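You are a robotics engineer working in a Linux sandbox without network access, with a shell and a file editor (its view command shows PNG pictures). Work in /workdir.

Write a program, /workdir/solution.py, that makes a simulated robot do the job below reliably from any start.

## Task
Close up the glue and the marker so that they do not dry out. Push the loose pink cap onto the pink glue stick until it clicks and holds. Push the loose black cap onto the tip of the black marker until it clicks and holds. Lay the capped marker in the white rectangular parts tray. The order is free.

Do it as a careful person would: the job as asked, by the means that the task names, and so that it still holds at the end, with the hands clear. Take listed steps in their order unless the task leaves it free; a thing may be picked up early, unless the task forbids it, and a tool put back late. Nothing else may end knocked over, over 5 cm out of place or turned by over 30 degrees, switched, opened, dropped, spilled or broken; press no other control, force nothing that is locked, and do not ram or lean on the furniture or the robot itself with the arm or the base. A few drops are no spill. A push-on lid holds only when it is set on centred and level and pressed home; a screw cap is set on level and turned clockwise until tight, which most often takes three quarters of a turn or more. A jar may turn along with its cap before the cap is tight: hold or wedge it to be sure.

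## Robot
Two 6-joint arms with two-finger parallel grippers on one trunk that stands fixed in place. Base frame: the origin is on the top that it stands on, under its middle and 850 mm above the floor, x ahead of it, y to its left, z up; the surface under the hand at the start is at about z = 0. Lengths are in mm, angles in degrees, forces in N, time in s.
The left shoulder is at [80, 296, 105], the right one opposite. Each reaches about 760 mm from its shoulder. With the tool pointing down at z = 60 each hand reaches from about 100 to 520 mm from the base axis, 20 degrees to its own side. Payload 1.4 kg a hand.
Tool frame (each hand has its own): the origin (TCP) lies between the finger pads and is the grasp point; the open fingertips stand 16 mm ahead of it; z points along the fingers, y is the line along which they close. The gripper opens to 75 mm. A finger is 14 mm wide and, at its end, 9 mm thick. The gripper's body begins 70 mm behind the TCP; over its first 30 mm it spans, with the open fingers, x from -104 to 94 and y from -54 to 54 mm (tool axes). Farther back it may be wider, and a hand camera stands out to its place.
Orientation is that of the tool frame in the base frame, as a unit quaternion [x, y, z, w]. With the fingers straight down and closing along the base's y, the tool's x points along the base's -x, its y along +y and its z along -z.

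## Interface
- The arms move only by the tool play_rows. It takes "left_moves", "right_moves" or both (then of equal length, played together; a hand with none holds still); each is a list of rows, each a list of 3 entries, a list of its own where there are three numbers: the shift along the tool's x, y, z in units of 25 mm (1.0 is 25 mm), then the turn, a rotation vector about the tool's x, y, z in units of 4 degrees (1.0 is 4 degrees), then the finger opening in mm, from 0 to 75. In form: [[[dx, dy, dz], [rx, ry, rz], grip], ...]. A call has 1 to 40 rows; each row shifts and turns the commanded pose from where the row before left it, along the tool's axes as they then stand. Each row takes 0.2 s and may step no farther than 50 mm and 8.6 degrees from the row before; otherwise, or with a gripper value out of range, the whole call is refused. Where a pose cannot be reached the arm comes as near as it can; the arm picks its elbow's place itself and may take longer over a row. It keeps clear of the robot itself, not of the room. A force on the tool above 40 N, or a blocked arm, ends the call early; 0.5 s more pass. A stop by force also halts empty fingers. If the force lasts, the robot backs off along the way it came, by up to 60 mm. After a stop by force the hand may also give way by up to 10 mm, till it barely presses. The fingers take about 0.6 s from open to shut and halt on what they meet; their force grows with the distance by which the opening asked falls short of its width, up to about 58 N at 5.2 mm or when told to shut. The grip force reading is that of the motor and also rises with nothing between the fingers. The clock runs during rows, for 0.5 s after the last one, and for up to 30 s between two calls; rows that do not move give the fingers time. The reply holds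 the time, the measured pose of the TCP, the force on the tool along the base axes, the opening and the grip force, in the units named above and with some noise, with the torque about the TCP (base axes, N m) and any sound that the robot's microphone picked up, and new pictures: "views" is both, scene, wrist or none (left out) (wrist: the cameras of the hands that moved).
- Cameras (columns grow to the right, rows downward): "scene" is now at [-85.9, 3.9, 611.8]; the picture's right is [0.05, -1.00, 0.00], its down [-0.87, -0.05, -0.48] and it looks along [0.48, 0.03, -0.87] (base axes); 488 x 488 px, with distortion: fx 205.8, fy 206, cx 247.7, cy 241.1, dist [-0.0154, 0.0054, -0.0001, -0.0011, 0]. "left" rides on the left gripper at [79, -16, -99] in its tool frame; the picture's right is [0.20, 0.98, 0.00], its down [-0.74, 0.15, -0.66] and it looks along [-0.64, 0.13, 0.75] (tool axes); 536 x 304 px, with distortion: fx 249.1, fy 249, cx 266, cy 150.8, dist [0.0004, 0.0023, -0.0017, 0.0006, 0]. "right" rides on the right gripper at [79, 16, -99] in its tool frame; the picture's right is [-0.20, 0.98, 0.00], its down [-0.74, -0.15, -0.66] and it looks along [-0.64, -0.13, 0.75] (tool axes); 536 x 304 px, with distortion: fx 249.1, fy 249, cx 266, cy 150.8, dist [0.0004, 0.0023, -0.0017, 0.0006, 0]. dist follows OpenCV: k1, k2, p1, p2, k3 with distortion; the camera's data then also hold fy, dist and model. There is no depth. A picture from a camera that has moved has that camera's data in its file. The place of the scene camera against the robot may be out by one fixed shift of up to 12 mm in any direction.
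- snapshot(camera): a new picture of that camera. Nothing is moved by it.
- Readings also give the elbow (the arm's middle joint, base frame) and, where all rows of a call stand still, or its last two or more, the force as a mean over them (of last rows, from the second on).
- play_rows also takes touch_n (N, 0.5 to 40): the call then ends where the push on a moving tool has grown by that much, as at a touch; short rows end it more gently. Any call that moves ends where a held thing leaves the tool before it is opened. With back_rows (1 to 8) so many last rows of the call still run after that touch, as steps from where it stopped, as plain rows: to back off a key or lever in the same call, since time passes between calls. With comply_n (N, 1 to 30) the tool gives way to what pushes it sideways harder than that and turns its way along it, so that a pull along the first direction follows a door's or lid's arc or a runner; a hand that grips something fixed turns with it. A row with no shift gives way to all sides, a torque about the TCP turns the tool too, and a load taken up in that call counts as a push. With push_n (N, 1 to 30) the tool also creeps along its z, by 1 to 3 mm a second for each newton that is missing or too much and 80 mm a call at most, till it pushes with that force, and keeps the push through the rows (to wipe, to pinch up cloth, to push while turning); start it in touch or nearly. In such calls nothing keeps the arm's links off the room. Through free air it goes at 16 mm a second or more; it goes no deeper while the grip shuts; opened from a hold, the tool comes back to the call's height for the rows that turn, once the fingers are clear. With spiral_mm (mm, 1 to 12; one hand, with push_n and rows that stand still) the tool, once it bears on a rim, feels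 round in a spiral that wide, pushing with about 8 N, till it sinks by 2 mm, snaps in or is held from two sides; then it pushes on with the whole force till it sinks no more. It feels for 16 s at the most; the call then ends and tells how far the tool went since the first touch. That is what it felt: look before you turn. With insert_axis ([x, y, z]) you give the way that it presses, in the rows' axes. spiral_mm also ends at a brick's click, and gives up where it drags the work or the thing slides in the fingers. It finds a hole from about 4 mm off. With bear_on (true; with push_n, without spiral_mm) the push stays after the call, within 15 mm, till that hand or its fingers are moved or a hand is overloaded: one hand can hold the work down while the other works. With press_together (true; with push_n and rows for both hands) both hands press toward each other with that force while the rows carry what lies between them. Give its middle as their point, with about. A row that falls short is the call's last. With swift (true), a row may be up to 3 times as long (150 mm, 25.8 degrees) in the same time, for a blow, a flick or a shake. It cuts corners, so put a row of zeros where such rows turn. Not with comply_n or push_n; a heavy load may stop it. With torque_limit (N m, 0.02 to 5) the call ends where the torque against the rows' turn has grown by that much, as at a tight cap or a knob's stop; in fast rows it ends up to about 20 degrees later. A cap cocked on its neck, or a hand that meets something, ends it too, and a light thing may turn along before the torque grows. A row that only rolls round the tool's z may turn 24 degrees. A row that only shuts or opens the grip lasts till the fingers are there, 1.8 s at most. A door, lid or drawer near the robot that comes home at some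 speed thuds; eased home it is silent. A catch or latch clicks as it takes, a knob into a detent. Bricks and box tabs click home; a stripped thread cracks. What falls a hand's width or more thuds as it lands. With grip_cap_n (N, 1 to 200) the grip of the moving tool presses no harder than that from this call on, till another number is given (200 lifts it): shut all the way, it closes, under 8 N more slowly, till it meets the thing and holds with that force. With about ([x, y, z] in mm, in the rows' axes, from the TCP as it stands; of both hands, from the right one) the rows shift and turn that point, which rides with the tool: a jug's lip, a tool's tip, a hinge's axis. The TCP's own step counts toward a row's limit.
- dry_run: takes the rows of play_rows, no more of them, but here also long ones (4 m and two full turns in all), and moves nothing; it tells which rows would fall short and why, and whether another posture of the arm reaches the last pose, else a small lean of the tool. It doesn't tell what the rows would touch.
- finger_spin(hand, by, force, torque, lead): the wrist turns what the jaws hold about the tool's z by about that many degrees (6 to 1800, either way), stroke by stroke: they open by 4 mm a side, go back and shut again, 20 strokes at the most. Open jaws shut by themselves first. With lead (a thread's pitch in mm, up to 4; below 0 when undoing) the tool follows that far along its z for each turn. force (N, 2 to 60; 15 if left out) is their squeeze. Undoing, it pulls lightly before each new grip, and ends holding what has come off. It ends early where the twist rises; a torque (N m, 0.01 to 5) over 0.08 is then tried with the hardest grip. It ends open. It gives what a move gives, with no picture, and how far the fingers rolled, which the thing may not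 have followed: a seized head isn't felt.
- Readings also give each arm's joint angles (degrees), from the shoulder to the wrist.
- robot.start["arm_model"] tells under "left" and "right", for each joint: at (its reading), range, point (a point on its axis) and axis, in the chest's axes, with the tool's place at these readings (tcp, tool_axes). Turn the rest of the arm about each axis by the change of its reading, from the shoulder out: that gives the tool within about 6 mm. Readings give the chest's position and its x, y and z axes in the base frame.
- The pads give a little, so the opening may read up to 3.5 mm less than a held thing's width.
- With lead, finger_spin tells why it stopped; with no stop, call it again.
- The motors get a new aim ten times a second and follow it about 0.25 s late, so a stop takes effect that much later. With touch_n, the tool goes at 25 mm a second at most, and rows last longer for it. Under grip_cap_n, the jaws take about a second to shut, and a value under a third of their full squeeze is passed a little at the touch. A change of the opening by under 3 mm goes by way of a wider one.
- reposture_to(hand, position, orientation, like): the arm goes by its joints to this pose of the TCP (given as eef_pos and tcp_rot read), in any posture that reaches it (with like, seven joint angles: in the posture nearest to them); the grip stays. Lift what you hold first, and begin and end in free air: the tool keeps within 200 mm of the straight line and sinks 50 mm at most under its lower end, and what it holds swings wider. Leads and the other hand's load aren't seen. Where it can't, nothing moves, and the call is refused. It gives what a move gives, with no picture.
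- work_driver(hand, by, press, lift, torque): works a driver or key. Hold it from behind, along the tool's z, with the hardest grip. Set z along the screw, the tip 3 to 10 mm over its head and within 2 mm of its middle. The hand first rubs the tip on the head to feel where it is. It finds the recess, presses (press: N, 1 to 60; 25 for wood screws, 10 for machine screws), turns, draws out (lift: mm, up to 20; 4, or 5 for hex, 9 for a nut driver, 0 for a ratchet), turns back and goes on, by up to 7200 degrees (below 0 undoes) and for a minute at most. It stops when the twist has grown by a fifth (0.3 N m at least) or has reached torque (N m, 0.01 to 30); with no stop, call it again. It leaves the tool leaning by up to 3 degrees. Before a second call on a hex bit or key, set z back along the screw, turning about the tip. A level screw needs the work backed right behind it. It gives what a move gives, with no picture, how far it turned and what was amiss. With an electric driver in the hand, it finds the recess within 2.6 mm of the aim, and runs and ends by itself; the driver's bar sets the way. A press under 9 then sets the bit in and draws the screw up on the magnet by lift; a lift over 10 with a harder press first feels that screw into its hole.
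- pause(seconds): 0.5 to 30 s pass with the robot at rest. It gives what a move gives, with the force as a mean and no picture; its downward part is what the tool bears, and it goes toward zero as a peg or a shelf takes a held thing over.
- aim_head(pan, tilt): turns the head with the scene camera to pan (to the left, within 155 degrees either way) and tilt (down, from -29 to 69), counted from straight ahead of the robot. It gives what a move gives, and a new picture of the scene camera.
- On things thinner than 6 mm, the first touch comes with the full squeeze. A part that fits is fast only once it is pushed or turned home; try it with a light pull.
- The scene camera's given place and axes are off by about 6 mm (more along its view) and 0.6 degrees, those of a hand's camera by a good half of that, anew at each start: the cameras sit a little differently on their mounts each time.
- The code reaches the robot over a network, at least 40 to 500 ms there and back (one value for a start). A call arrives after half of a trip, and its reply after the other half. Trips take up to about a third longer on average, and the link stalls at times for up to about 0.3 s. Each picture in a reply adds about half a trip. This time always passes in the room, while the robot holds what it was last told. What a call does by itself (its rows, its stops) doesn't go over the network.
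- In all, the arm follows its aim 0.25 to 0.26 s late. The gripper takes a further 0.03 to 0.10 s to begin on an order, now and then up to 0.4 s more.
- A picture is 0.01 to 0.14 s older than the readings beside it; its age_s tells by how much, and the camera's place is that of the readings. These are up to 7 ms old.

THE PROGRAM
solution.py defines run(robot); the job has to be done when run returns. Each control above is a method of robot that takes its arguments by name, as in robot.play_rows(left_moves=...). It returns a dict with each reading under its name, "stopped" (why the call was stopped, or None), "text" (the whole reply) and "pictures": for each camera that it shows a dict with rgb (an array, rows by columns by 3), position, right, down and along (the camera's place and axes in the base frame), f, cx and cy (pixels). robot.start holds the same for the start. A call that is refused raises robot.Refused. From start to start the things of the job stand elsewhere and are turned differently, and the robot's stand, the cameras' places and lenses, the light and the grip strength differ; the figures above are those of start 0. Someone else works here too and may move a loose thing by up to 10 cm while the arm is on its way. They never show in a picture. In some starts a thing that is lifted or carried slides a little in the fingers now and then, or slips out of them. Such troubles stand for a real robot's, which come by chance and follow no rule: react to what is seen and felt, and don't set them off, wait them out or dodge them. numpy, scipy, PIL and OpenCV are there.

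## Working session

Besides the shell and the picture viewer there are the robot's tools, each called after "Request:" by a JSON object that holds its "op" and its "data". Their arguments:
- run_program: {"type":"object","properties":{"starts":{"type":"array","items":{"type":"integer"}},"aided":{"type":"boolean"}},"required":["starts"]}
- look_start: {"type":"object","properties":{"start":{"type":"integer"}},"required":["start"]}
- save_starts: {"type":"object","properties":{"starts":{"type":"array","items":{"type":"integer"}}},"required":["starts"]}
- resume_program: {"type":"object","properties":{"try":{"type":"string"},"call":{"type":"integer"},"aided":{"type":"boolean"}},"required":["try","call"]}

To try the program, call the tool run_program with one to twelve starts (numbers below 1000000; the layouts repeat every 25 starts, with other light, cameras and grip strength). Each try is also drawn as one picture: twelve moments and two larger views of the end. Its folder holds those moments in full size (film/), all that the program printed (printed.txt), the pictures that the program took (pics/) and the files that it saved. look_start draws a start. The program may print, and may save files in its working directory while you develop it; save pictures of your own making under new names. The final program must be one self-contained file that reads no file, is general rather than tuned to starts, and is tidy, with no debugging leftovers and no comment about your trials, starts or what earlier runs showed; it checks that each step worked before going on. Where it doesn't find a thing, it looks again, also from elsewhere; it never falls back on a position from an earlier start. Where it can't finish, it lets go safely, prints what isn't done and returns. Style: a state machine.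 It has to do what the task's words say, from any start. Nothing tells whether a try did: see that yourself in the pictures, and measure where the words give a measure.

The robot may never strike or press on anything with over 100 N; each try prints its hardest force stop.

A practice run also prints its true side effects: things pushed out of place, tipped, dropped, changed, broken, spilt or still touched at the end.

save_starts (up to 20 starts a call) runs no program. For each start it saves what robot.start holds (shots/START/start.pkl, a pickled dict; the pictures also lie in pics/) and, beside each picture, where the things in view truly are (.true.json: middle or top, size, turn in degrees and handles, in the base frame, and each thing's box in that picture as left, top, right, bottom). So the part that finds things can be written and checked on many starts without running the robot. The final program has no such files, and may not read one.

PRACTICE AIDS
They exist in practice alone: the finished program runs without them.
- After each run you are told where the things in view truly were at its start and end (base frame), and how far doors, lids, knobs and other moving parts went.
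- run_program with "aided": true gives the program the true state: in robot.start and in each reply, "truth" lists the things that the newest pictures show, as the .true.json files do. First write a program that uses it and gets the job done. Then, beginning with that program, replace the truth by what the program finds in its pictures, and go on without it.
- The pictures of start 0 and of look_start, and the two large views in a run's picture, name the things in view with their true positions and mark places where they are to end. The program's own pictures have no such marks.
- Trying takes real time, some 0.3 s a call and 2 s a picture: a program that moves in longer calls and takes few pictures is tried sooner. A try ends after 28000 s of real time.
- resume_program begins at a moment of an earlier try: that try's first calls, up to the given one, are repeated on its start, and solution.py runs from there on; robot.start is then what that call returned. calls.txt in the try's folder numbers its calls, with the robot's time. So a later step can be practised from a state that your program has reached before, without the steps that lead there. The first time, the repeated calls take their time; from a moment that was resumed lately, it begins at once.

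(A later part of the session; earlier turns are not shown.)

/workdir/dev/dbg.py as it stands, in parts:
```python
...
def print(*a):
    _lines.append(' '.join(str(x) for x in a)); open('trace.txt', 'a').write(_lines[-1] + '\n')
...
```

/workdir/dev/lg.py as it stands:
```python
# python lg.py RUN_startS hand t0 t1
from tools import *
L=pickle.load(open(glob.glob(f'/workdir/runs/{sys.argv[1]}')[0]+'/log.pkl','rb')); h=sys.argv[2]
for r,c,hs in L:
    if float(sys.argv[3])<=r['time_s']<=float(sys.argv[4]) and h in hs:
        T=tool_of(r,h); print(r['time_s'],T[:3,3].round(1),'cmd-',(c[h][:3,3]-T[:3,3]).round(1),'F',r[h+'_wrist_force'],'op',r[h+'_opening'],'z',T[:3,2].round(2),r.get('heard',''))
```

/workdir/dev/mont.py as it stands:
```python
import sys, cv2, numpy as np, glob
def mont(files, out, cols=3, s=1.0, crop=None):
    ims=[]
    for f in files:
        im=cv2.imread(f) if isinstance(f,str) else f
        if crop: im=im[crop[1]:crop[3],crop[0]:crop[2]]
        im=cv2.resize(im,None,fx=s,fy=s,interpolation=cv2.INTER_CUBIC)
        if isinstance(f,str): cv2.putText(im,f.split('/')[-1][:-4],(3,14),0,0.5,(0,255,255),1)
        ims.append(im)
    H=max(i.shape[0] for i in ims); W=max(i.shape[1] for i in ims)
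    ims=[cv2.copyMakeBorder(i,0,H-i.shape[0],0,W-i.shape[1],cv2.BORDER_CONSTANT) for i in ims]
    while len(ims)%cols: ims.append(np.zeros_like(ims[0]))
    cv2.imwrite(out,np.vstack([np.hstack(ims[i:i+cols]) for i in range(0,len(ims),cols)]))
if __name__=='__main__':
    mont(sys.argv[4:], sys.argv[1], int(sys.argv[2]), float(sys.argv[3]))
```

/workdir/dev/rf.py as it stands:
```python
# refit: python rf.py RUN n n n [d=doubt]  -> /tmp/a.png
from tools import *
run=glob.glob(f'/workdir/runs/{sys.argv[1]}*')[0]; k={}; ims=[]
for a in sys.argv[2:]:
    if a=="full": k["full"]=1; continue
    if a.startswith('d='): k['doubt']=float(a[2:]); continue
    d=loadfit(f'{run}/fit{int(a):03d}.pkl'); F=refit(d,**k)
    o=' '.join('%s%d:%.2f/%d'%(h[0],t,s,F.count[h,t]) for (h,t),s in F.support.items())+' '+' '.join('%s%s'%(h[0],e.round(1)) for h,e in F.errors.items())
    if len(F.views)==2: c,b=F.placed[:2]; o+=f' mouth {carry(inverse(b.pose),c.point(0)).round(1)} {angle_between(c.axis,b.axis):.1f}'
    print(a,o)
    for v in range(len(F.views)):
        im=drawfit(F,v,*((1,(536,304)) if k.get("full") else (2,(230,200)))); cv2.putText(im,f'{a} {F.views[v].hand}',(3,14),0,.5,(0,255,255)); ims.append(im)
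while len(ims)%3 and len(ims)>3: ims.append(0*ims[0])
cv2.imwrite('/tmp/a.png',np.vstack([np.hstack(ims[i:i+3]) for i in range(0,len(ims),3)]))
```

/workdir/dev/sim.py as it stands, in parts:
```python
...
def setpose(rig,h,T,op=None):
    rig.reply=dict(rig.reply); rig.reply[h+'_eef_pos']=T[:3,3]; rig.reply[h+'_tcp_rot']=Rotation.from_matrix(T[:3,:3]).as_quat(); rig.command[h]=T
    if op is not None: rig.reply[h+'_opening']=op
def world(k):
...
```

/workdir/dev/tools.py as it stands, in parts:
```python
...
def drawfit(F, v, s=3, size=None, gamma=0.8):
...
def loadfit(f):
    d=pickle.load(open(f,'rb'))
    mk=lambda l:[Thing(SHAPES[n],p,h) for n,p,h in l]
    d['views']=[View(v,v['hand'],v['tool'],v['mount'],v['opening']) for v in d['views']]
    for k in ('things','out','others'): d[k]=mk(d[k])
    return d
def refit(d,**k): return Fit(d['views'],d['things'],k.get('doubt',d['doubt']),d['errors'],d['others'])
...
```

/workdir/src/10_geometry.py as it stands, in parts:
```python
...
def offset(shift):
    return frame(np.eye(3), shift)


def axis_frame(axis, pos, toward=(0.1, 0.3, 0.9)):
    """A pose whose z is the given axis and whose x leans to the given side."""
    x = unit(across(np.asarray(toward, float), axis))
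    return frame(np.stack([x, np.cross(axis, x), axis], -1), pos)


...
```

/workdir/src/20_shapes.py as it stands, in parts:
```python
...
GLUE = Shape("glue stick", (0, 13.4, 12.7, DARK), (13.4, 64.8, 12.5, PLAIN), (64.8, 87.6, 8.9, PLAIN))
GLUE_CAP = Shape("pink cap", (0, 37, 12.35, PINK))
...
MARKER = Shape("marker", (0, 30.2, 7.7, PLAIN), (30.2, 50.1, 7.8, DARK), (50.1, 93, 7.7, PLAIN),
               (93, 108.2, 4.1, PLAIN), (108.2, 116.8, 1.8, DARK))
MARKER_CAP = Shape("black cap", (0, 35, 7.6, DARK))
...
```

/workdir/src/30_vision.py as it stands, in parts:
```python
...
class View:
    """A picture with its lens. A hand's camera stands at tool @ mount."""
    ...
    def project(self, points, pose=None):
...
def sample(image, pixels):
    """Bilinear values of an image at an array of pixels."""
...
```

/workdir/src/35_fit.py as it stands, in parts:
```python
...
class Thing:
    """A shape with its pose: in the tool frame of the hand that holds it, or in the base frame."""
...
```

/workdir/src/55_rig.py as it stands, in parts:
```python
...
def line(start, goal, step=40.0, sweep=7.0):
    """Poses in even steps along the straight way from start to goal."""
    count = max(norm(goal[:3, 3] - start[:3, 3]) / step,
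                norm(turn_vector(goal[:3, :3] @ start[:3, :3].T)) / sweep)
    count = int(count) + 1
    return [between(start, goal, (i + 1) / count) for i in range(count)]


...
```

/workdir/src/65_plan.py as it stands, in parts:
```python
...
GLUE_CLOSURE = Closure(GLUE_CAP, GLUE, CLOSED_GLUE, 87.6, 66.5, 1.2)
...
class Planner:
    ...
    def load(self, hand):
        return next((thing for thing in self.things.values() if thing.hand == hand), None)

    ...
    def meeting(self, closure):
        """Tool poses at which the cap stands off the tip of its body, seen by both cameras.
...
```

```bash
cd /workdir/dev; python tr.py 023 9 33 35 v | cut -c1-900; python tr.py 023 10 39 47 v | cut -c1-1500;  python tr.py 023 10 76 78 v | cut -c1-900;  python tr.py 023 10 258 260 v | cut -c1-900; python lg.py 023_start9 right 254 262; python lg.py 023_start9 left 254 262; grep -n "fit 7[678] " ../runs/023_start10/trace.txt; python rf.py 023_start10 76 77 78 258 259 260
```

```text
 | #33 l1:85/75 r0:1.00/34 r1:83/38 l0:94/30 | M[104.8 0.1 2.7] c104.8/0.1 c102.4/0.7 c101.0/0.6 c99.2/0.6 c95.3/0.4 | #34 l1:92/67 r0:1.00/32 r1:89/39 l0:89/24 | M[92.8 0.3 0.6]
PRESS | press5False[([0.6,-1.9,-2.4]),([0.8,-3.,0.1])] | press9False[([1.7,-3.4,-1.5]),([1.1,-4.,1.3])] | ! 258.0 None [heard: snap] | press13True[([2.2,-4.9,-1.6]),([-0.7,-5.7,2.5])] | ! 260.1 None [heard: pop] | #35 l1:89/70 r0:1.00/34 r1:95/40 l0:97/29 | M[100.3 0.5 1.1] | pull[([-3.9,1.6,-2.8]),([6.5,0.2,-3.7])] | PRESS: the black cap does not hold
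RECOVER SU | scene [(tray,1.13,[492,123,6]),(pink cap,1.11,[263,-91,18]),(glue stick,0.99,[309,63,44])] CH
MEET | plan 0.89 [([220.,76.,91.]),([146.,27.,167.])] [38,98]
 | #39 l1:90/119 r0:1.00/30 r1:90/79 l0:1.00/22 | M[133.3 0.2 0.9]
SLIDE_ON | #40 l1:90/119 r0:1.00/30 r1:90/82 l0:1.00/22 | M[129.9 1. 0.3] | #41 l1:88/114 r0:1.00/30 r1:87/83 l0:95/20 | M[123.5 2.1 0.3] | #42 l1:88/115 r0:97/29 r1:91/85 l0:1.00/22 | M[122.1 0.5 0.6] c122.1/0.5 c121.0/0.5 c118.4/1.2 c116.9/0.6 c115.3/1.0 c112.8/0.3 | #43 l1:89/102 r0:1.00/30 r1:85/82 l0:86/18 | M[114. 0.8 1.5] c114.0/0.8 c112.1/1.1 c109.9/0.1 c108.3/0.7 c106.3/0.4 c104.2/0.4 c102.1/0.4 | #44 l1:92/78 r0:97/29 r1:93/80 l0:1.00/19 | M[102.7 0.2 0.6] c102.7/0.2 c100.5/0.6 c98.9/0.2 c96.6/0.1 | #45 l1:95/74 r0:90/27 r1:92/77 l0:47/8 | M[95. 1. 9.5] | #46 l1:94/74 r0:83/25 r1:89/75 l0:61/11 | M[94.9 0.8 11.9]
PRESS | press5False[([2.4,-0.3,2.6]),([-0.7,-0.2,0.7])] | press9False[([2.7,-1.7,2.4]),([-1.5,-0.8,2.1])] | press13False[([3.1,-2.,2.9]),([-2.6,-0.3,3.4])] | press18False[([4.8,-4.2,3.9]),([-3.4,-1.7,5.7])] | press24False[([6.5,-6.1,3.8]),([-3.8,-1.9,6.9])] | press30False[([6.8,-7.4,2.7]),([-5.2,-2.,8.6])] | #47 l1:92/110 r0:97/29 r1:93/78 l0:79/19 | M[115.9 2. 8.9] | pull[([-3.8,4.9,-0.8]),([11.8,3.1,-12.1])] | PRESS: the black cap does not hold
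RECOVER SU | scene [(pink cap,1.07,[269,-130,18]),(tray,0.9,[561,105,6]),(glue stick,0.72,[158,-127,44])] CH
MEET | plan 0.59 [([247.,59.,91.]),([268.,-29.,159.])] [43,99]
 | #76 r0:1.00/76 | #77 r0:1.00/76 | #78 r0:78/59 l1.9/0.2 l2.0/0.7 | PICK: the pink cap is not in the right hand
RECOVER SU | scene [(pink cap,0.88,[223,-105,18]),(glue stick,0.78,[158,-127,44]),(capped marker,0.74,[557,115,8],[-0.7,-0.7,-0]),(tray,0.73,[564,102,6])] CH
EXAMINE
 | #258 r0:1.00/76 | #259 r0:97/74 | #260 r0:95/72 l0.3/0.8 l1.4/1.2 | PICK: the pink cap is not in the right hand
GIVE_UP | Not done: the pink cap is not on the glue stick. | ! 1666.7 row 2 (right hand): the held thing left the tool; the commanded pose is now the measured on SU | scene [(pink cap,0.83,[189,71,18]),(glue stick,0.8,[158,-127,44]),(tray,0.7,[564,102,6]),(capped marker,0.7,[557,115,8],[-0.7,-0.7,-0])] CH | end FAILED
254.3 [252.8  15.  115. ] cmd- [ 3.9 -1.9  4. ] F [-3.0, -2.7, -1.0] op 14.4 z [ 0.52  0.16 -0.84] 
256.2 [253.9  13.5 115.9] cmd- [ 6.4 -3.5  4.4] F [-5.5, -1.1, 2.0] op 14.4 z [ 0.52  0.15 -0.84] 
258.0 [254.4  12.  115.8] cmd- [ 9.4 -5.1  5.9] F [-9.5, -0.4, 3.0] op 14.4 z [ 0.52  0.14 -0.84] snap
260.1 [248.3  18.5 114.6] cmd- [0.1 1.5 1.7] F [0.0, -0.5, -1.7] op 14.4 z [ 0.5   0.17 -0.85] pop
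254.3 [286.1   8.2 100. ] cmd- [-12.    2.3   7.2] F [2.6, 0.2, -1.0] op 14.4 z [-0.32 -0.42 -0.85] 
256.2 [286.4   7.2 101.2] cmd- [-20.9   2.8  12.3] F [4.0, 0.4, -1.8] op 14.4 z [-0.32 -0.43 -0.84] 
258.0 [284.6   5.5 102.4] cmd- [-27.3   3.9  17.7] F [7.5, 0.0, -4.9] op 14.4 z [-0.33 -0.44 -0.83] snap
260.1 [291.8  11.4  96.2] cmd- [ 2.9  0.3 -1.7] F [1.7, -1.7, 1.5] op 14.4 z [-0.3  -0.41 -0.86] pop
193:  fit 76 ['pink cap'] 30 r0:1.00/76 r[-4.3  0.2  1.4 -1.3  4.2  0.2] 0.3s
194:  fit 77 ['pink cap'] 7 r0:1.00/76 r[-3.   0.1 -1.5 -0.3  4.8  0.2] 0.1s
195:  fit 78 ['pink cap'] 4 r0:0.78/59 r[-2.6  0.6 -2.8  0.6  5.6  0.1] 0.2s
76 r0:1.00/76 r[-4.3  0.2  1.4 -1.3  4.2  0.2]
77 r0:1.00/76 r[-3.   0.1 -1.5 -0.3  4.8  0.2]
78 r0:0.78/59 r[-2.6  0.6 -2.8  0.6  5.6  0.1]
258 r0:1.00/76 r[ 0.7 -3.4 -9.7 -0.2  1.7 -0.1]
259 r0:0.97/74 r[  4.4  -2.2 -11.1   0.2   1.2  -0. ]
260 r0:0.95/72 r[ 3.6 -0.3 -9.8  0.3  1.4  0. ]
```

View /tmp/a.png

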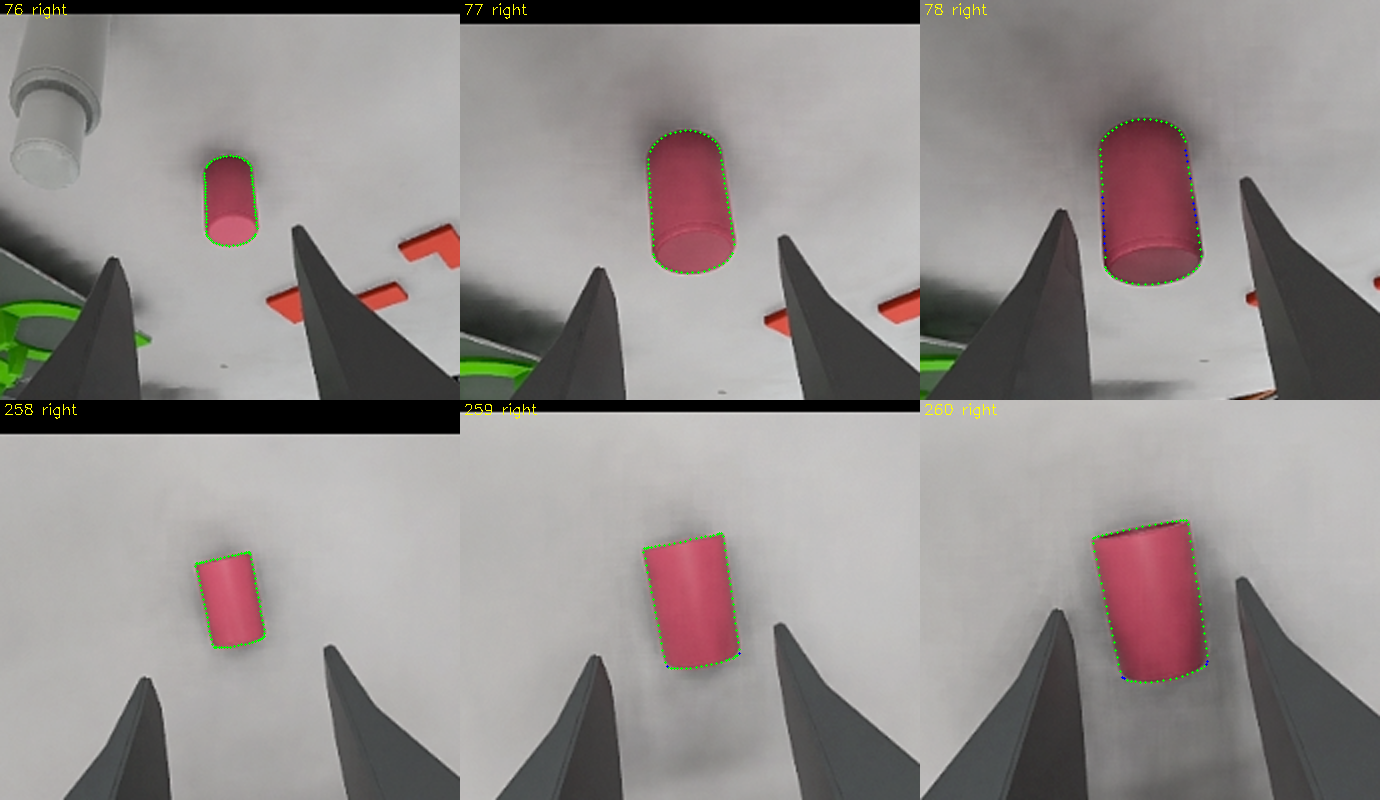

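```bash
cd /workdir/dev; python - <<'EOF'
from tools import *
L=pickle.load(open('/workdir/runs/023_start10/log.pkl','rb'))
for i,(r,c,hs) in enumerate(L[1:-2],1):
    if hs==['right'] and L[i-1][0]['right_opening']>44 and r['right_opening']<40:
        print([(L[j][0]['time_s'],L[j][0]['right_opening'],L[j][0]['right_grasp_force']) for j in range(i-1,i+3)])
EOF
python lg.py 023_start10 right 760 770
```

```text
[(113.5, 75.2, 0.1), (119.0, 37.2, 0.1), (121.0, 37.2, 0.0), (122.0, 37.2, 0.0)]
[(446.9, 46.8, 0.0), (447.9, 24.1, 53.6), (450.1, 0.0, 39.1), (455.8, 40.1, 0.1)]
[(525.5, 46.8, 0.0), (526.5, 24.2, 53.7), (528.7, 23.6, 54.1), (537.3, 23.6, 53.5)]
[(627.4, 47.0, 0.0), (628.5, 23.7, 53.7), (630.3, 23.7, 54.5), (645.9, 23.7, 53.8)]
[(736.6, 46.6, 0.0), (737.8, 23.9, 54.2), (739.7, 23.9, 53.6), (764.3, 23.9, 54.1)]
[(846.5, 46.9, 0.0), (848.0, 24.1, 54.1), (850.0, 24.1, 53.8), (873.5, 24.1, 54.4)]
[(957.2, 46.6, 0.1), (958.3, 23.3, 54.0), (960.1, 23.3, 53.5), (977.9, 23.3, 53.3)]
[(1068.5, 47.1, 0.0), (1070.0, 23.5, 53.7), (1071.9, 23.5, 53.9), (1086.0, 23.5, 53.6)]
[(1177.4, 46.9, 0.1), (1178.5, 23.4, 53.6), (1180.3, 23.4, 53.4), (1206.2, 23.4, 54.0)]
[(1294.3, 47.1, 0.0), (1295.4, 24.1, 54.0), (1297.6, 24.1, 54.1), (1330.4, 24.1, 53.7)]
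[(1421.9, 47.1, 0.0), (1423.5, 24.0, 53.7), (1425.4, 23.5, 51.2), (1457.8, 23.0, 50.2)]
[(1549.3, 47.0, 0.1), (1550.4, 24.2, 53.9), (1552.7, 24.2, 54.5), (1577.8, 24.2, 54.0)]
[(1662.7, 47.2, 0.0), (1663.8, 23.1, 54.1), (1665.6, 3.3, 0.0), (1666.7, 0.0, 35.6)]
764.3 [299.9   1.6  58. ] cmd- [ 1.6 -0.4 -1. ] F [-0.5, -0.4, 1.5] op 23.9 z [-0.22  0.34 -0.91] 
765.5 [294.7  13.4  35.8] cmd- [ 0.5 -0.7 -1.8] F [-0.8, -0.7, 1.0] op 23.9 z [-0.22  0.34 -0.91] 
766.7 [296.5  18.2  40.6] cmd- [0. 0. 0.] F [1.7, 0.7, 1.1] op 0.0 z [-0.22  0.38 -0.9 ] 
768.8 [300.1   2.9 136.3] cmd- [ 0.7 -0.7  3.4] F [0.5, 0.0, -2.0] op 40.1 z [-0.23  0.34 -0.91] 
```

```bash
cd /workdir/runs/023_start9; ls pics | grep scene.png | tail -8; python - <<'EOF'
import cv2,glob,numpy as np
f=sorted(glob.glob('pics/*scene.png'))
a=[cv2.resize(cv2.imread(x)[100:420,:],None,fx=1.5,fy=1.5,interpolation=cv2.INTER_CUBIC) for x in f[-3:-1]]
l=[cv2.imread(sorted(glob.glob(f'pics/*{h}.png'))[-1]) for h in ('left','right')]
top=np.hstack(a); bot=np.hstack(l); bot=cv2.resize(bot,(top.shape[1],int(bot.shape[0]*top.shape[1]/bot.shape[1])))
cv2.imwrite('/tmp/a.png',np.vstack([top,bot]))
EOF
cd ..; grep -h "press .* True" 0*/trace.txt | awk '{print $2}' | sort -n | uniq -c
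```

```text
255_scene.png
258_scene.png
265_scene.png
266_scene.png
269_scene.png
345_scene.png
346_scene.png
349_scene.png
      2 5
     11 9
     20 13
      1 18
```

View /tmp/a.png

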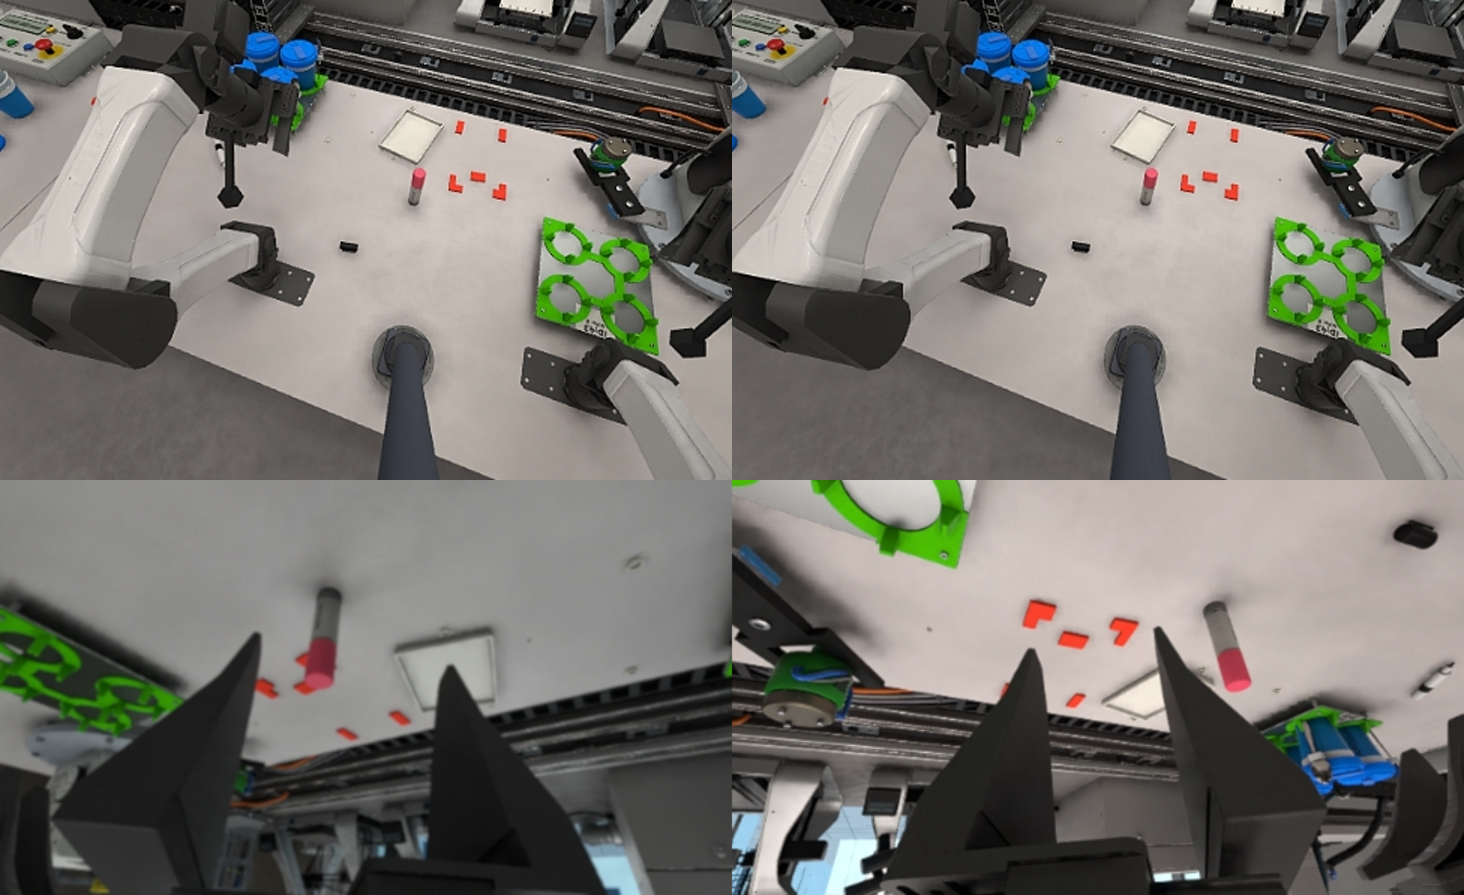

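```bash
cd /workdir/dev; cat > t42.py <<'EOF'
from sim import *
ims=[]
for k in (9,10,11):
    s=pickle.load(open(f'/workdir/shots/{k}/start.pkl','rb')); v=View(s['pictures']['scene'])
    G=np.stack(np.meshgrid(np.arange(260,-120,-1.),np.arange(640,-640,-1.),[3.],indexing='ij'),-1)[:,:,0]
    im=sample(v.rgb,v.project(G))[...,::-1].astype(np.uint8).copy()
    for x in range(-100,260,50): cv2.line(im,(0,260-x),(1280,260-x),(0,255,255) if x else (0,0,255),1)
    for y in range(-600,640,100): cv2.line(im,(640-y,0),(640-y,380),(0,255,255) if y else (0,0,255),1)
    ims.append(im)
cv2.imwrite('/tmp/a.png',np.vstack(ims))
EOF
python t42.py; cat > t43.py <<'EOF'
from sim import *
rig,things,P,S,T=world(int(sys.argv[1])); hand=sys.argv[2]
del things[MARKER], things[MARKER_CAP]
setpose(rig,hand,rig.command[hand],24.)
for sl in map(float,sys.argv[3:]):
    a=np.sin(np.radians(sl))*X+np.cos(np.radians(sl))*Z
    things[GLUE_CAP]=Thing(GLUE_CAP,axis_frame(-a,8*Z+25*a,Y),hand)
    print(hand,'slant',sl)
    for x in (380,300,220,160,110):
        row=[]
        for y in (140,60,-20,-100,-150,-200):
            things[GLUE]=Thing(GLUE,offset((x,y,0.))); row.append(P.meeting(GLUE_CLOSURE).margin)
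        print(x,np.round(row,2),flush=True)
EOF
export OMP_NUM_THREADS=1; (time python t43.py 10 right 27 58 66 > /tmp/r.txt) 2>&1 | grep real & python t43.py 10 left 27 58 66 > /tmp/l.txt; wait; paste /tmp/r.txt /tmp/l.txt
```

```text
Still running in the background as job /tmp/bash_jobs.1000/245a4d7c0709 (pid 6431).
```

View /tmp/a.png

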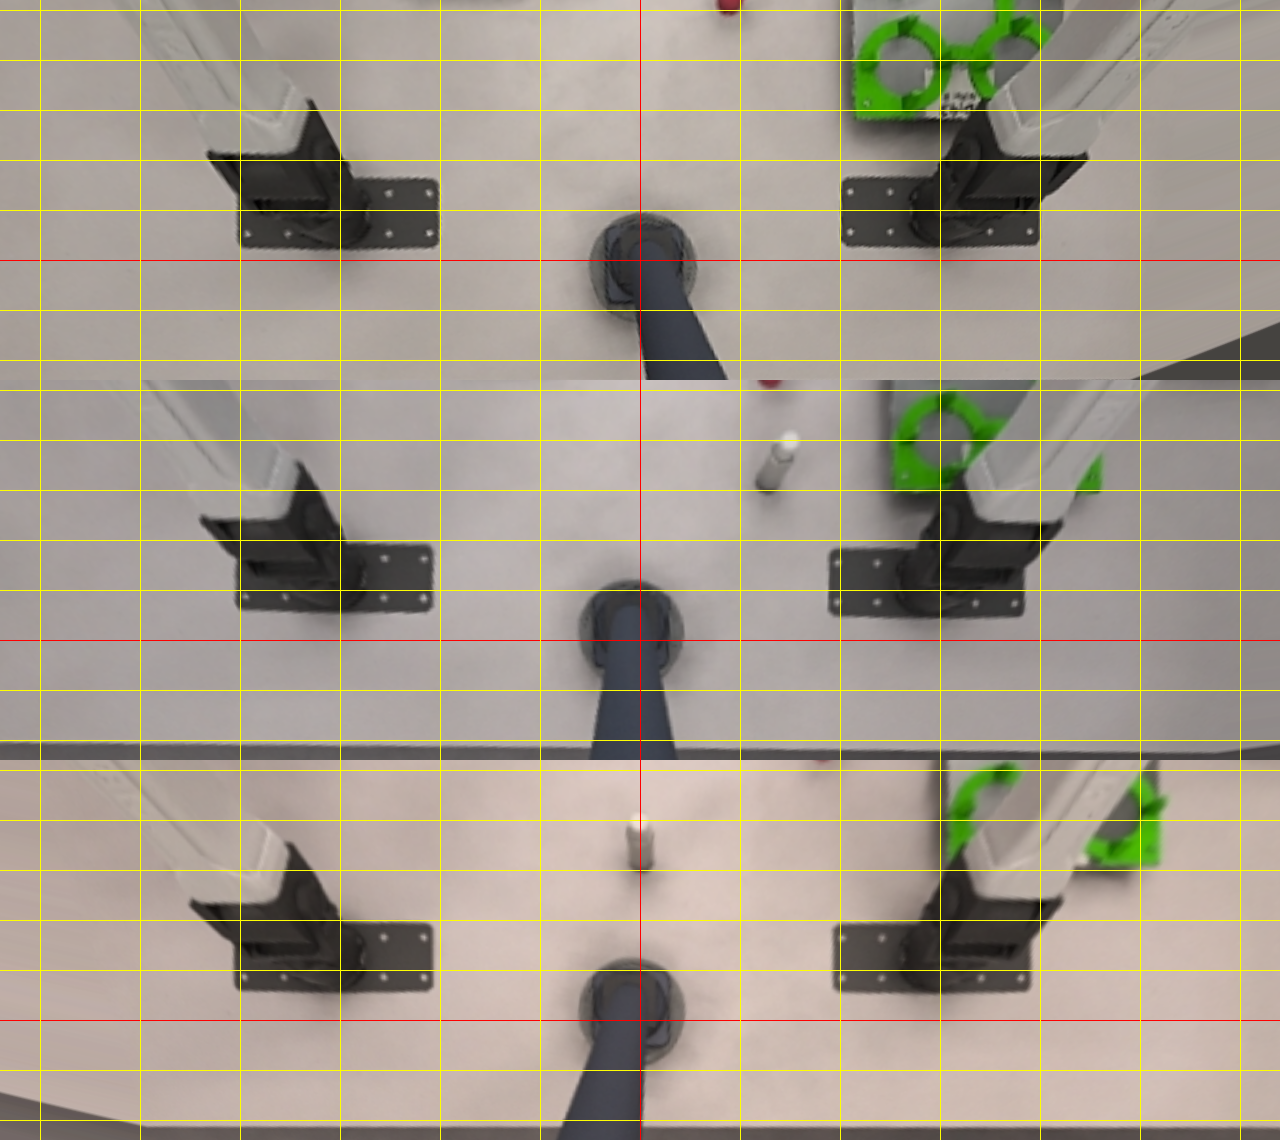

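```bash
cd /workdir/dev; paste /tmp/r.txt /tmp/l.txt; grep -n "at_base\|bases" ../src/*.py fb.py sim.py; cat fb.py | head -60
```

```text
right slant 27.0	left slant 27.0
380 [-1.79  1.    1.    1.    1.    1.  ]	380 [ 1.    1.    1.    0.11 -2.02 -3.3 ]
300 [0.86 1.   1.   1.   1.   1.  ]	300 [ 1.    1.    1.    1.    0.3  -2.09]
220 [1. 1. 1. 1. 1. 1.]	220 [ 1.    1.    1.    1.    0.99 -1.24]
160 [0.82 1.   1.   1.   0.93 0.32]	160 [1.   1.   1.   1.   0.84 0.28]
110 [ 0.64  1.    1.    1.    0.59 -0.  ]	110 [ 0.74  1.    1.    0.97  0.56 -0.  ]
right slant 58.0	left slant 58.0
380 [0.33 0.33 0.33 0.33 0.33 0.33]	380 [0.3 0.3 0.3 0.3 0.3 0.3]
300 [0.33 0.33 0.33 0.33 0.33 0.33]	300 [0.3 0.3 0.3 0.3 0.3 0.3]
220 [ 0.33  0.33  0.33  0.33  0.33 -0.2 ]	220 [0.3 0.3 0.3 0.3 0.3 0.3]
160 [ 0.33  0.33  0.33  0.33 -0.94 -2.1 ]	160 [-0.21  0.3   0.3   0.3   0.3   0.3 ]
110 [ 0.33  0.33  0.33  0.33 -1.5  -2.85]	110 [-1.26  0.3   0.3   0.3   0.3   0.23]
right slant 66.0	left slant 66.0
380 [-0. -0. -0. -0. -0. -0.]	380 [-0. -0. -0. -0. -0. -0.]
300 [-0. -0. -0. -0. -0. -0.]	300 [-0. -0. -0. -0. -0. -0.]
220 [-0.   -0.   -0.   -0.   -0.   -1.33]	220 [-0. -0. -0. -0. -0. -0.]
160 [-0.   -0.   -0.   -0.   -1.8  -2.92]	160 [-1.33 -0.   -0.   -0.   -0.   -0.  ]
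110 [-0.   -0.   -0.   -0.48 -2.56 -3.37]	110 [-2.29 -0.   -0.   -0.   -0.   -0.  ]
../src/40_find.py:19:    def __init__(self, view, hidden, bases):
../src/40_find.py:21:        self.hidden, self.bases = hidden.astype(np.float32), bases
../src/40_find.py:23:        self.open = self.shows(pixels) & ~self.at_base(GROUND)
../src/40_find.py:34:    def at_base(self, points):
../src/40_find.py:37:                       for base in self.bases], axis=0)
../src/60_space.py:32:        self.marked[sight.at_base(floor)] = False
# finder bench: python fb.py shape... 
from sim import *
res={sh:[] for sh in (GLUE_CAP,MARKER_CAP,GLUE,MARKER)[:int(sys.argv[3]) if len(sys.argv)>3 else 4]}
for k in range(int(sys.argv[1]),int(sys.argv[2])):
    s=pickle.load(open(f'/workdir/shots/{k}/start.pkl','rb')); rig=Rig(FakeRobot(s))
    T={x['name']:x for x in json.load(open(f'/workdir/shots/{k}/pics/000_scene.true.json'))['things']}
    P=Planner(rig,{}); v=View(s['pictures']['scene'])
    arms=[P.arm(h,rig.tool(h)) for h in HANDS]
    hid=np.any([v.covered(a,LINK+15)|v.covered(b,14) for a,b in arms],axis=0)
    S=Sight(v,hid,[c.base for c in rig.chains.values()])
    for sh in res:
        if NAMES[sh] not in T: continue
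        c=np.array(T[NAMES[sh]]['centre'])
        if not S.shows(v.project(c+np.array([[0,0,0],[0,20,0],[0,-20,0],[20,0,0],[-20,0,0]]))).all(): continue
        f=S.find(sh); good=[(m,t) for m,t in f if norm(t.middle-c)<30]; bad=[m for m,t in f if norm(t.middle-c)>=30]
        up=[(m,t) for m,t in good if t.upright==(sh is not MARKER)]; other=[m for m,t in good if t.upright!=(sh is not MARKER)]
        if not up: print(k,sh.name,'missed'); continue
        res[sh].append((k,up[0][0],max(other+[0]),max(bad+[0]),*(up[0][1].middle-c)[:2]))
for sh,r in res.items():
    r=np.array(r); print(sh.name,len(r),'merit',np.percentile(r[:,1],[0,10,50]),'otherposture margin',np.percentile(r[:,1]-r[:,2],[0,10,50]),'bad',np.percentile(r[:,3],[50,90,100]),'err mean',r[:,4:].mean(0),'max',norm(r[:,4:]).max(), 'worst',r[np.argsort(r[:,1])[:4],0])
```

```bash
cd /workdir/runs; for d in 023_*; do echo $d $(ls $d/pics/*.png | wc -l) pics $(stat -c %y $d/fit000.pkl $d/trace.txt $d/film.png| cut -c12-19) $(grep -o ' [0-9.]*s$' $d/trace.txt | tr -d s | awk '{s+=$1} END {print s}'); done; du -sh /workdir/runs; df -h /workdir | tail -1; for s in 4 11 12 13 14 15; do python ../dev/tr.py 023 $s | grep -v "^PREP" | tr '\n' ' ' | sed 's/scene \[[^|]*//g' | cut -c1-900; echo; done
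```

```text
023_start10 205 pics 12:30:52 13:22:06 00:00:00 269.8
023_start11 66 pics 12:30:18 12:44:58 00:00:00 144.5
023_start12 54 pics 12:30:16 12:45:10 00:00:00 161.4
023_start13 81 pics 12:30:50 12:48:18 00:00:00 203.6
023_start14 69 pics 12:29:59 12:44:07 00:00:00 166.2
023_start15 62 pics 12:30:12 12:43:15 00:00:00 130.8
023_start4 63 pics 12:30:33 12:46:04 00:00:00 162
023_start9 128 pics 12:30:52 13:01:30 00:00:00 157.1
2.1G	/workdir/runs
/dev/vda        252G  3.6G   78G   5% /
 PICK #3 l0:88/107 CH | plan [(1,black cap,right)] PICK #7 r0:1.00/33 CH MEET | plan 0.98 [([245.,41.,89.]),([151.,20.,155.])] [28,94] #10 l1:85/106 r0:1.00/34 r1:89/77 l0:1.00/23 SLIDE_ON #18 l1:92/67 r0:1.00/34 r1:89/57 l0:81/29 PRESS | ! 141.5 None [heard: snap] #19 l1:93/64 r0:1.00/35 r1:89/64 l0:83/30 HA CH LAY | plan 0.83 [551. 65. 31.] | spare 3.3 #30 l0:77/148 l1:94/204 CH | plan [(1,pink cap,right)] PICK #35 r0:98/47 CH MEET | plan 1.0 [([ 53.,80.,132.]),([158.,43.,164.])] [30] #36 r0:90/43 l1:85/155 r1:82/61 l0:91/40 SLIDE_ON #41 r0:98/46 l1:89/111 r1:82/76 l0:78/31 PRESS | ! 339.5 None [heard: snap] #42 r0:1.00/48 l1:86/107 r1:96/94 l0:95/38 HA CH RECOVER SU | | end DONE 

 PICK #4 l0:94/116 CH | plan [(1,black cap,right)] PICK #9 r0:79/26 CH MEET | plan 0.94 [([249.,-8.,93.]),([156.,-21.,156.])] [31,93] #12 l1:89/108 r0:1.00/30 r1:99/89 l0:1.00/21 SLIDE_ON #21 l1:97/66 r0:1.00/30 r1:72/44 l0:82/23 PRESS | ! 145.5 None [heard: snap] #22 l1:97/65 r0:1.00/30 r1:94/61 l0:80/24 HA CH LAY | plan 0.92 [549. 88. 27.] | spare 7.7 #30 l0:95/182 l1:95/215 CH | plan [(1,pink cap,right)] PICK #34 r0:98/42 CH MEET | plan 1.0 [([ 77.,47.,138.]),([157.,-3.,160.])] [29] #35 r0:91/39 l1:88/161 r1:85/82 l0:90/37 SLIDE_ON #40 r0:1.00/43 l1:93/124 r1:95/78 l0:92/33 PRESS | ! 311.1 None [heard: snap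] #41 r0:1.00/43 l1:93/115 r1:98/87 l0:97/36 HA CH RECOVER SU | | end DONE 

 PICK #3 l0:93/115 CH | plan [(1,black cap,right)] PICK #7 r0:89/25 CH MEET | plan 0.86 [([258.,12.,91.]),([168.,2.,157.])] [30,93] #9 l1:90/111 r0:1.00/28 r1:80/70 l0:1.00/16 SLIDE_ON #14 l1:93/69 r0:1.00/28 r1:92/56 l0:89/24 PRESS | ! 133.0 None [heard: snap] #15 l1:96/68 r0:1.00/29 r1:93/62 l0:86/24 HA CH LAY | plan 0.94 [485. 103. 27.] | spare 2.7 #23 l0:89/170 l1:97/222 CH | plan [(0.95,pink cap,right)] PICK #27 r0:78/38 CH MEET | plan 1.0 [([211.,-97.,142.]),([ 306.,-116.,160.])] [31] #29 r0:83/39 l1:89/134 r1:62/59 l0:84/37 SLIDE_ON #34 r0:1.00/46 l1:93/101 r1:90/70 l0:92/36 PRESS | ! 328.7 None [heard: snap] #35 r0:1.00/46 l1:96/99 r1:90/72 l0:95/37 HA CH RECOVER SU | | end DONE 

 PICK #3 l0:89/117 CH | plan [(1,black cap,right)] PICK #8 r0:95/36 CH MEET | plan 0.78 [([398.,-52.,80.]),([285.,-74.,103.])] [28,94] #12 l1:92/122 r0:97/37 r1:94/87 l0:1.00/19 SLIDE_ON #22 l1:96/73 r0:48/24 r1:96/99 l0:87/13 PRESS | ! 169.8 None [heard: snap] #23 l1:96/72 r0:89/32 r1:98/85 l0:86/18 HA CH LAY | plan 0.89 [552. 111. 28.] | spare 9.6 #31 l0:82/157 l1:91/212 CH | plan [(1,pink cap,right)] PICK #35 r0:91/41 CH MEET | plan 1.0 [([183.,9.,139.]),([278.,-7.,162.])] [31] #37 r0:98/43 l1:88/149 r1:58/48 l0:98/44 SLIDE_ON #50 r0:98/43 l1:91/111 r1:85/93 l0:1.00/39 PRESS | ! 378.9 None [heard: snap] #51 r0:91/40 l1:91/113 r1:93/102 l0:1.00/39 HA CH RECOVER SU | | end DONE 

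 PICK #3 l0:98/115 CH | plan [(1,black cap,right)] PICK #7 r0:97/28 CH MEET | plan 0.83 [([227.,112.,104.]),([145.,83.,177.])] [31,93] #10 l1:91/102 r0:1.00/28 r1:83/73 l0:1.00/16 SLIDE_ON #20 l1:97/60 r0:1.00/28 r1:92/48 l0:93/27 PRESS | ! 143.8 None [heard: snap] #21 l1:97/59 r0:1.00/29 r1:91/51 l0:87/27 HA CH LAY | plan 0.87 [554. 78. 29.] | spare 9.3 #29 l0:82/158 l1:90/181 CH | plan [(1,pink cap,right)] PICK #34 r0:1.00/48 CH MEET | plan 1.0 [([151.,-31.,139.]),([ 211.,-104.,163.])] [30] #35 r0:88/43 l1:89/151 r1:82/60 l0:93/41 SLIDE_ON #41 r0:1.00/48 l1:87/105 r1:82/76 l0:95/40 PRESS | ! 312.3 None [heard: snap] #42 r0:1.00/48 l1:89/106 r1:95/96 l0:88/37 HA CH RECOVER SU | | end DONE 

 PICK #3 l0:95/115 CH | plan [(1,black cap,right)] PICK #7 r0:77/37 CH MEET | plan 1.0 [([279.,-16.,88.]),([187.,-26.,157.])] [27,93] #10 l1:93/113 r0:85/40 r1:78/69 l0:1.00/23 SLIDE_ON #18 l1:96/66 r0:85/40 r1:82/46 l0:79/26 PRESS | ! 138.9 None [heard: snap] #19 l1:94/63 r0:81/39 r1:83/50 l0:80/28 HA CH LAY | plan 0.9 [505. 138. 27.] | spare 7.6 #22 l0:82/157 l1:98/204 CH | plan [(1,pink cap,right)] PICK #26 r0:1.00/42 CH MEET | plan 1.0 [([298.,-29.,142.]),([ 350.,-109.,160.])] [30] #28 r0:74/32 l1:95/166 r1:59/39 l0:95/39 SLIDE_ON #33 r0:90/38 l1:82/102 r1:82/88 l0:1.00/37 PRESS | ! 282.0 None [heard: snap] #34 r0:88/38 l1:79/94 r1:88/94 l0:1.00/37 HA CH RECOVER SU | | end DONE 
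```

```bash
cd /workdir/dev; python tr.py 023 10 58 65 v | cut -c1-700; python tr.py 023 11 23 30 v | cut -c1-700; python - <<'EOF'
from tools import *
ims=[]
for run,ns in (('10',(59,65)),('11',(24,30)),('12',(17,23))):
    row=[]
    for n in ns:
        d=loadfit(f'/workdir/runs/023_start{run}/fit{n:03d}.pkl'); F=refit(d); row.append(drawfit(F,0,2,(330,230)))
    ims.append(np.hstack(row))
cv2.imwrite('/tmp/a.png',np.vstack(ims))
EOF
python lg.py 023_start11 left 150 260;
```

```text
 | #58 l1:91/111 l0:96/176 | #59 l1:92/112 l0:80/136 | #60 l1:92/112 l0:80/136 | #61 l1:92/112 l0:65/104 | #62 l1:92/112 l0:80/136 | #63 l1:92/112 l0:79/133 | #64 l1:92/112 l0:79/133 | #65 l0:96/184 l1:96/221 | spare -0.7 CH
EXAMINE
 | #23 l1:96/110 l0:94/170 | #24 l1:96/109 l0:84/132 | #25 l1:96/109 l0:84/132 | #26 l1:96/109 l0:67/101 | #27 l1:96/109 l0:83/131 | #28 l1:96/109 l0:84/132 | #29 l1:96/109 l0:83/131 | #30 l0:95/182 l1:95/215 | spare 7.7 CH | plan [(1,pink cap,right)]
PICK
150.5 [251.5  -9.4  91.4] cmd- [-2.8  1.6  1.6] F [0.0, -0.6, -0.3] op 14.5 z [-0.45 -0.54 -0.71] 
171.6 [491.3  72.3 127.2] cmd- [ 3.  -2.1  0.3] F [-4.1, 2.4, -1.5] op 14.5 z [ 0.34 -0.11 -0.94] 
178.5 [534.4  89.1  45.8] cmd- [4.9 0.3 2.1] F [-7.3, 1.7, -0.4] op 14.5 z [ 0.31 -0.08 -0.95] 
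179.3 [542.   87.9  48.8] cmd- [1.9 1.6 1.7] F [-6.1, 1.9, -0.5] op 14.5 z [ 0.32 -0.09 -0.94] 
180.2 [540.   89.6  47.6] cmd- [0.8 1.4 2.9] F [4.9, -2.8, 0.2] op 14.5 z [ 0.31 -0.08 -0.95] 
211.5 [548.3  87.7  23.4] cmd- [ 2.1 -0.6 -1.6] F [-0.7, -0.2, 0.9] op 14.5 z [ 0.3  -0.1  -0.95] 
212.4 [550.2  85.6  20.2] cmd- [ 2.4 -0.8 -2.5] F [-4.8, 1.7, 2.3] op 14.5 z [ 0.3  -0.1  -0.95] 
213.4 [552.7  83.9  20.3] cmd- [-0.1  0.9 -2.6] F [-4.0, 2.6, 2.4] op 26.4 z [ 0.31 -0.11 -0.94] 
215.4 [496.1  70.9 125. ] cmd- [-1.8 -0.7  2.5] F [-0.1, 0.3, -2.1] op 26.4 z [ 0.33 -0.11 -0.94] 
216.7 [496.1  70.9 125.3] cmd- [-1.8 -0.7  2.2] F [0.0, 0.0, -1.6] op 75.2 z [ 0.33 -0.12 -0.94] 
228.8 [223.  329.5 190.2] cmd- [-3.   0.5 -0.2] F [0.6, -1.3, 2.0] op 75.2 z [ 0.57  0.1  -0.82] 
```

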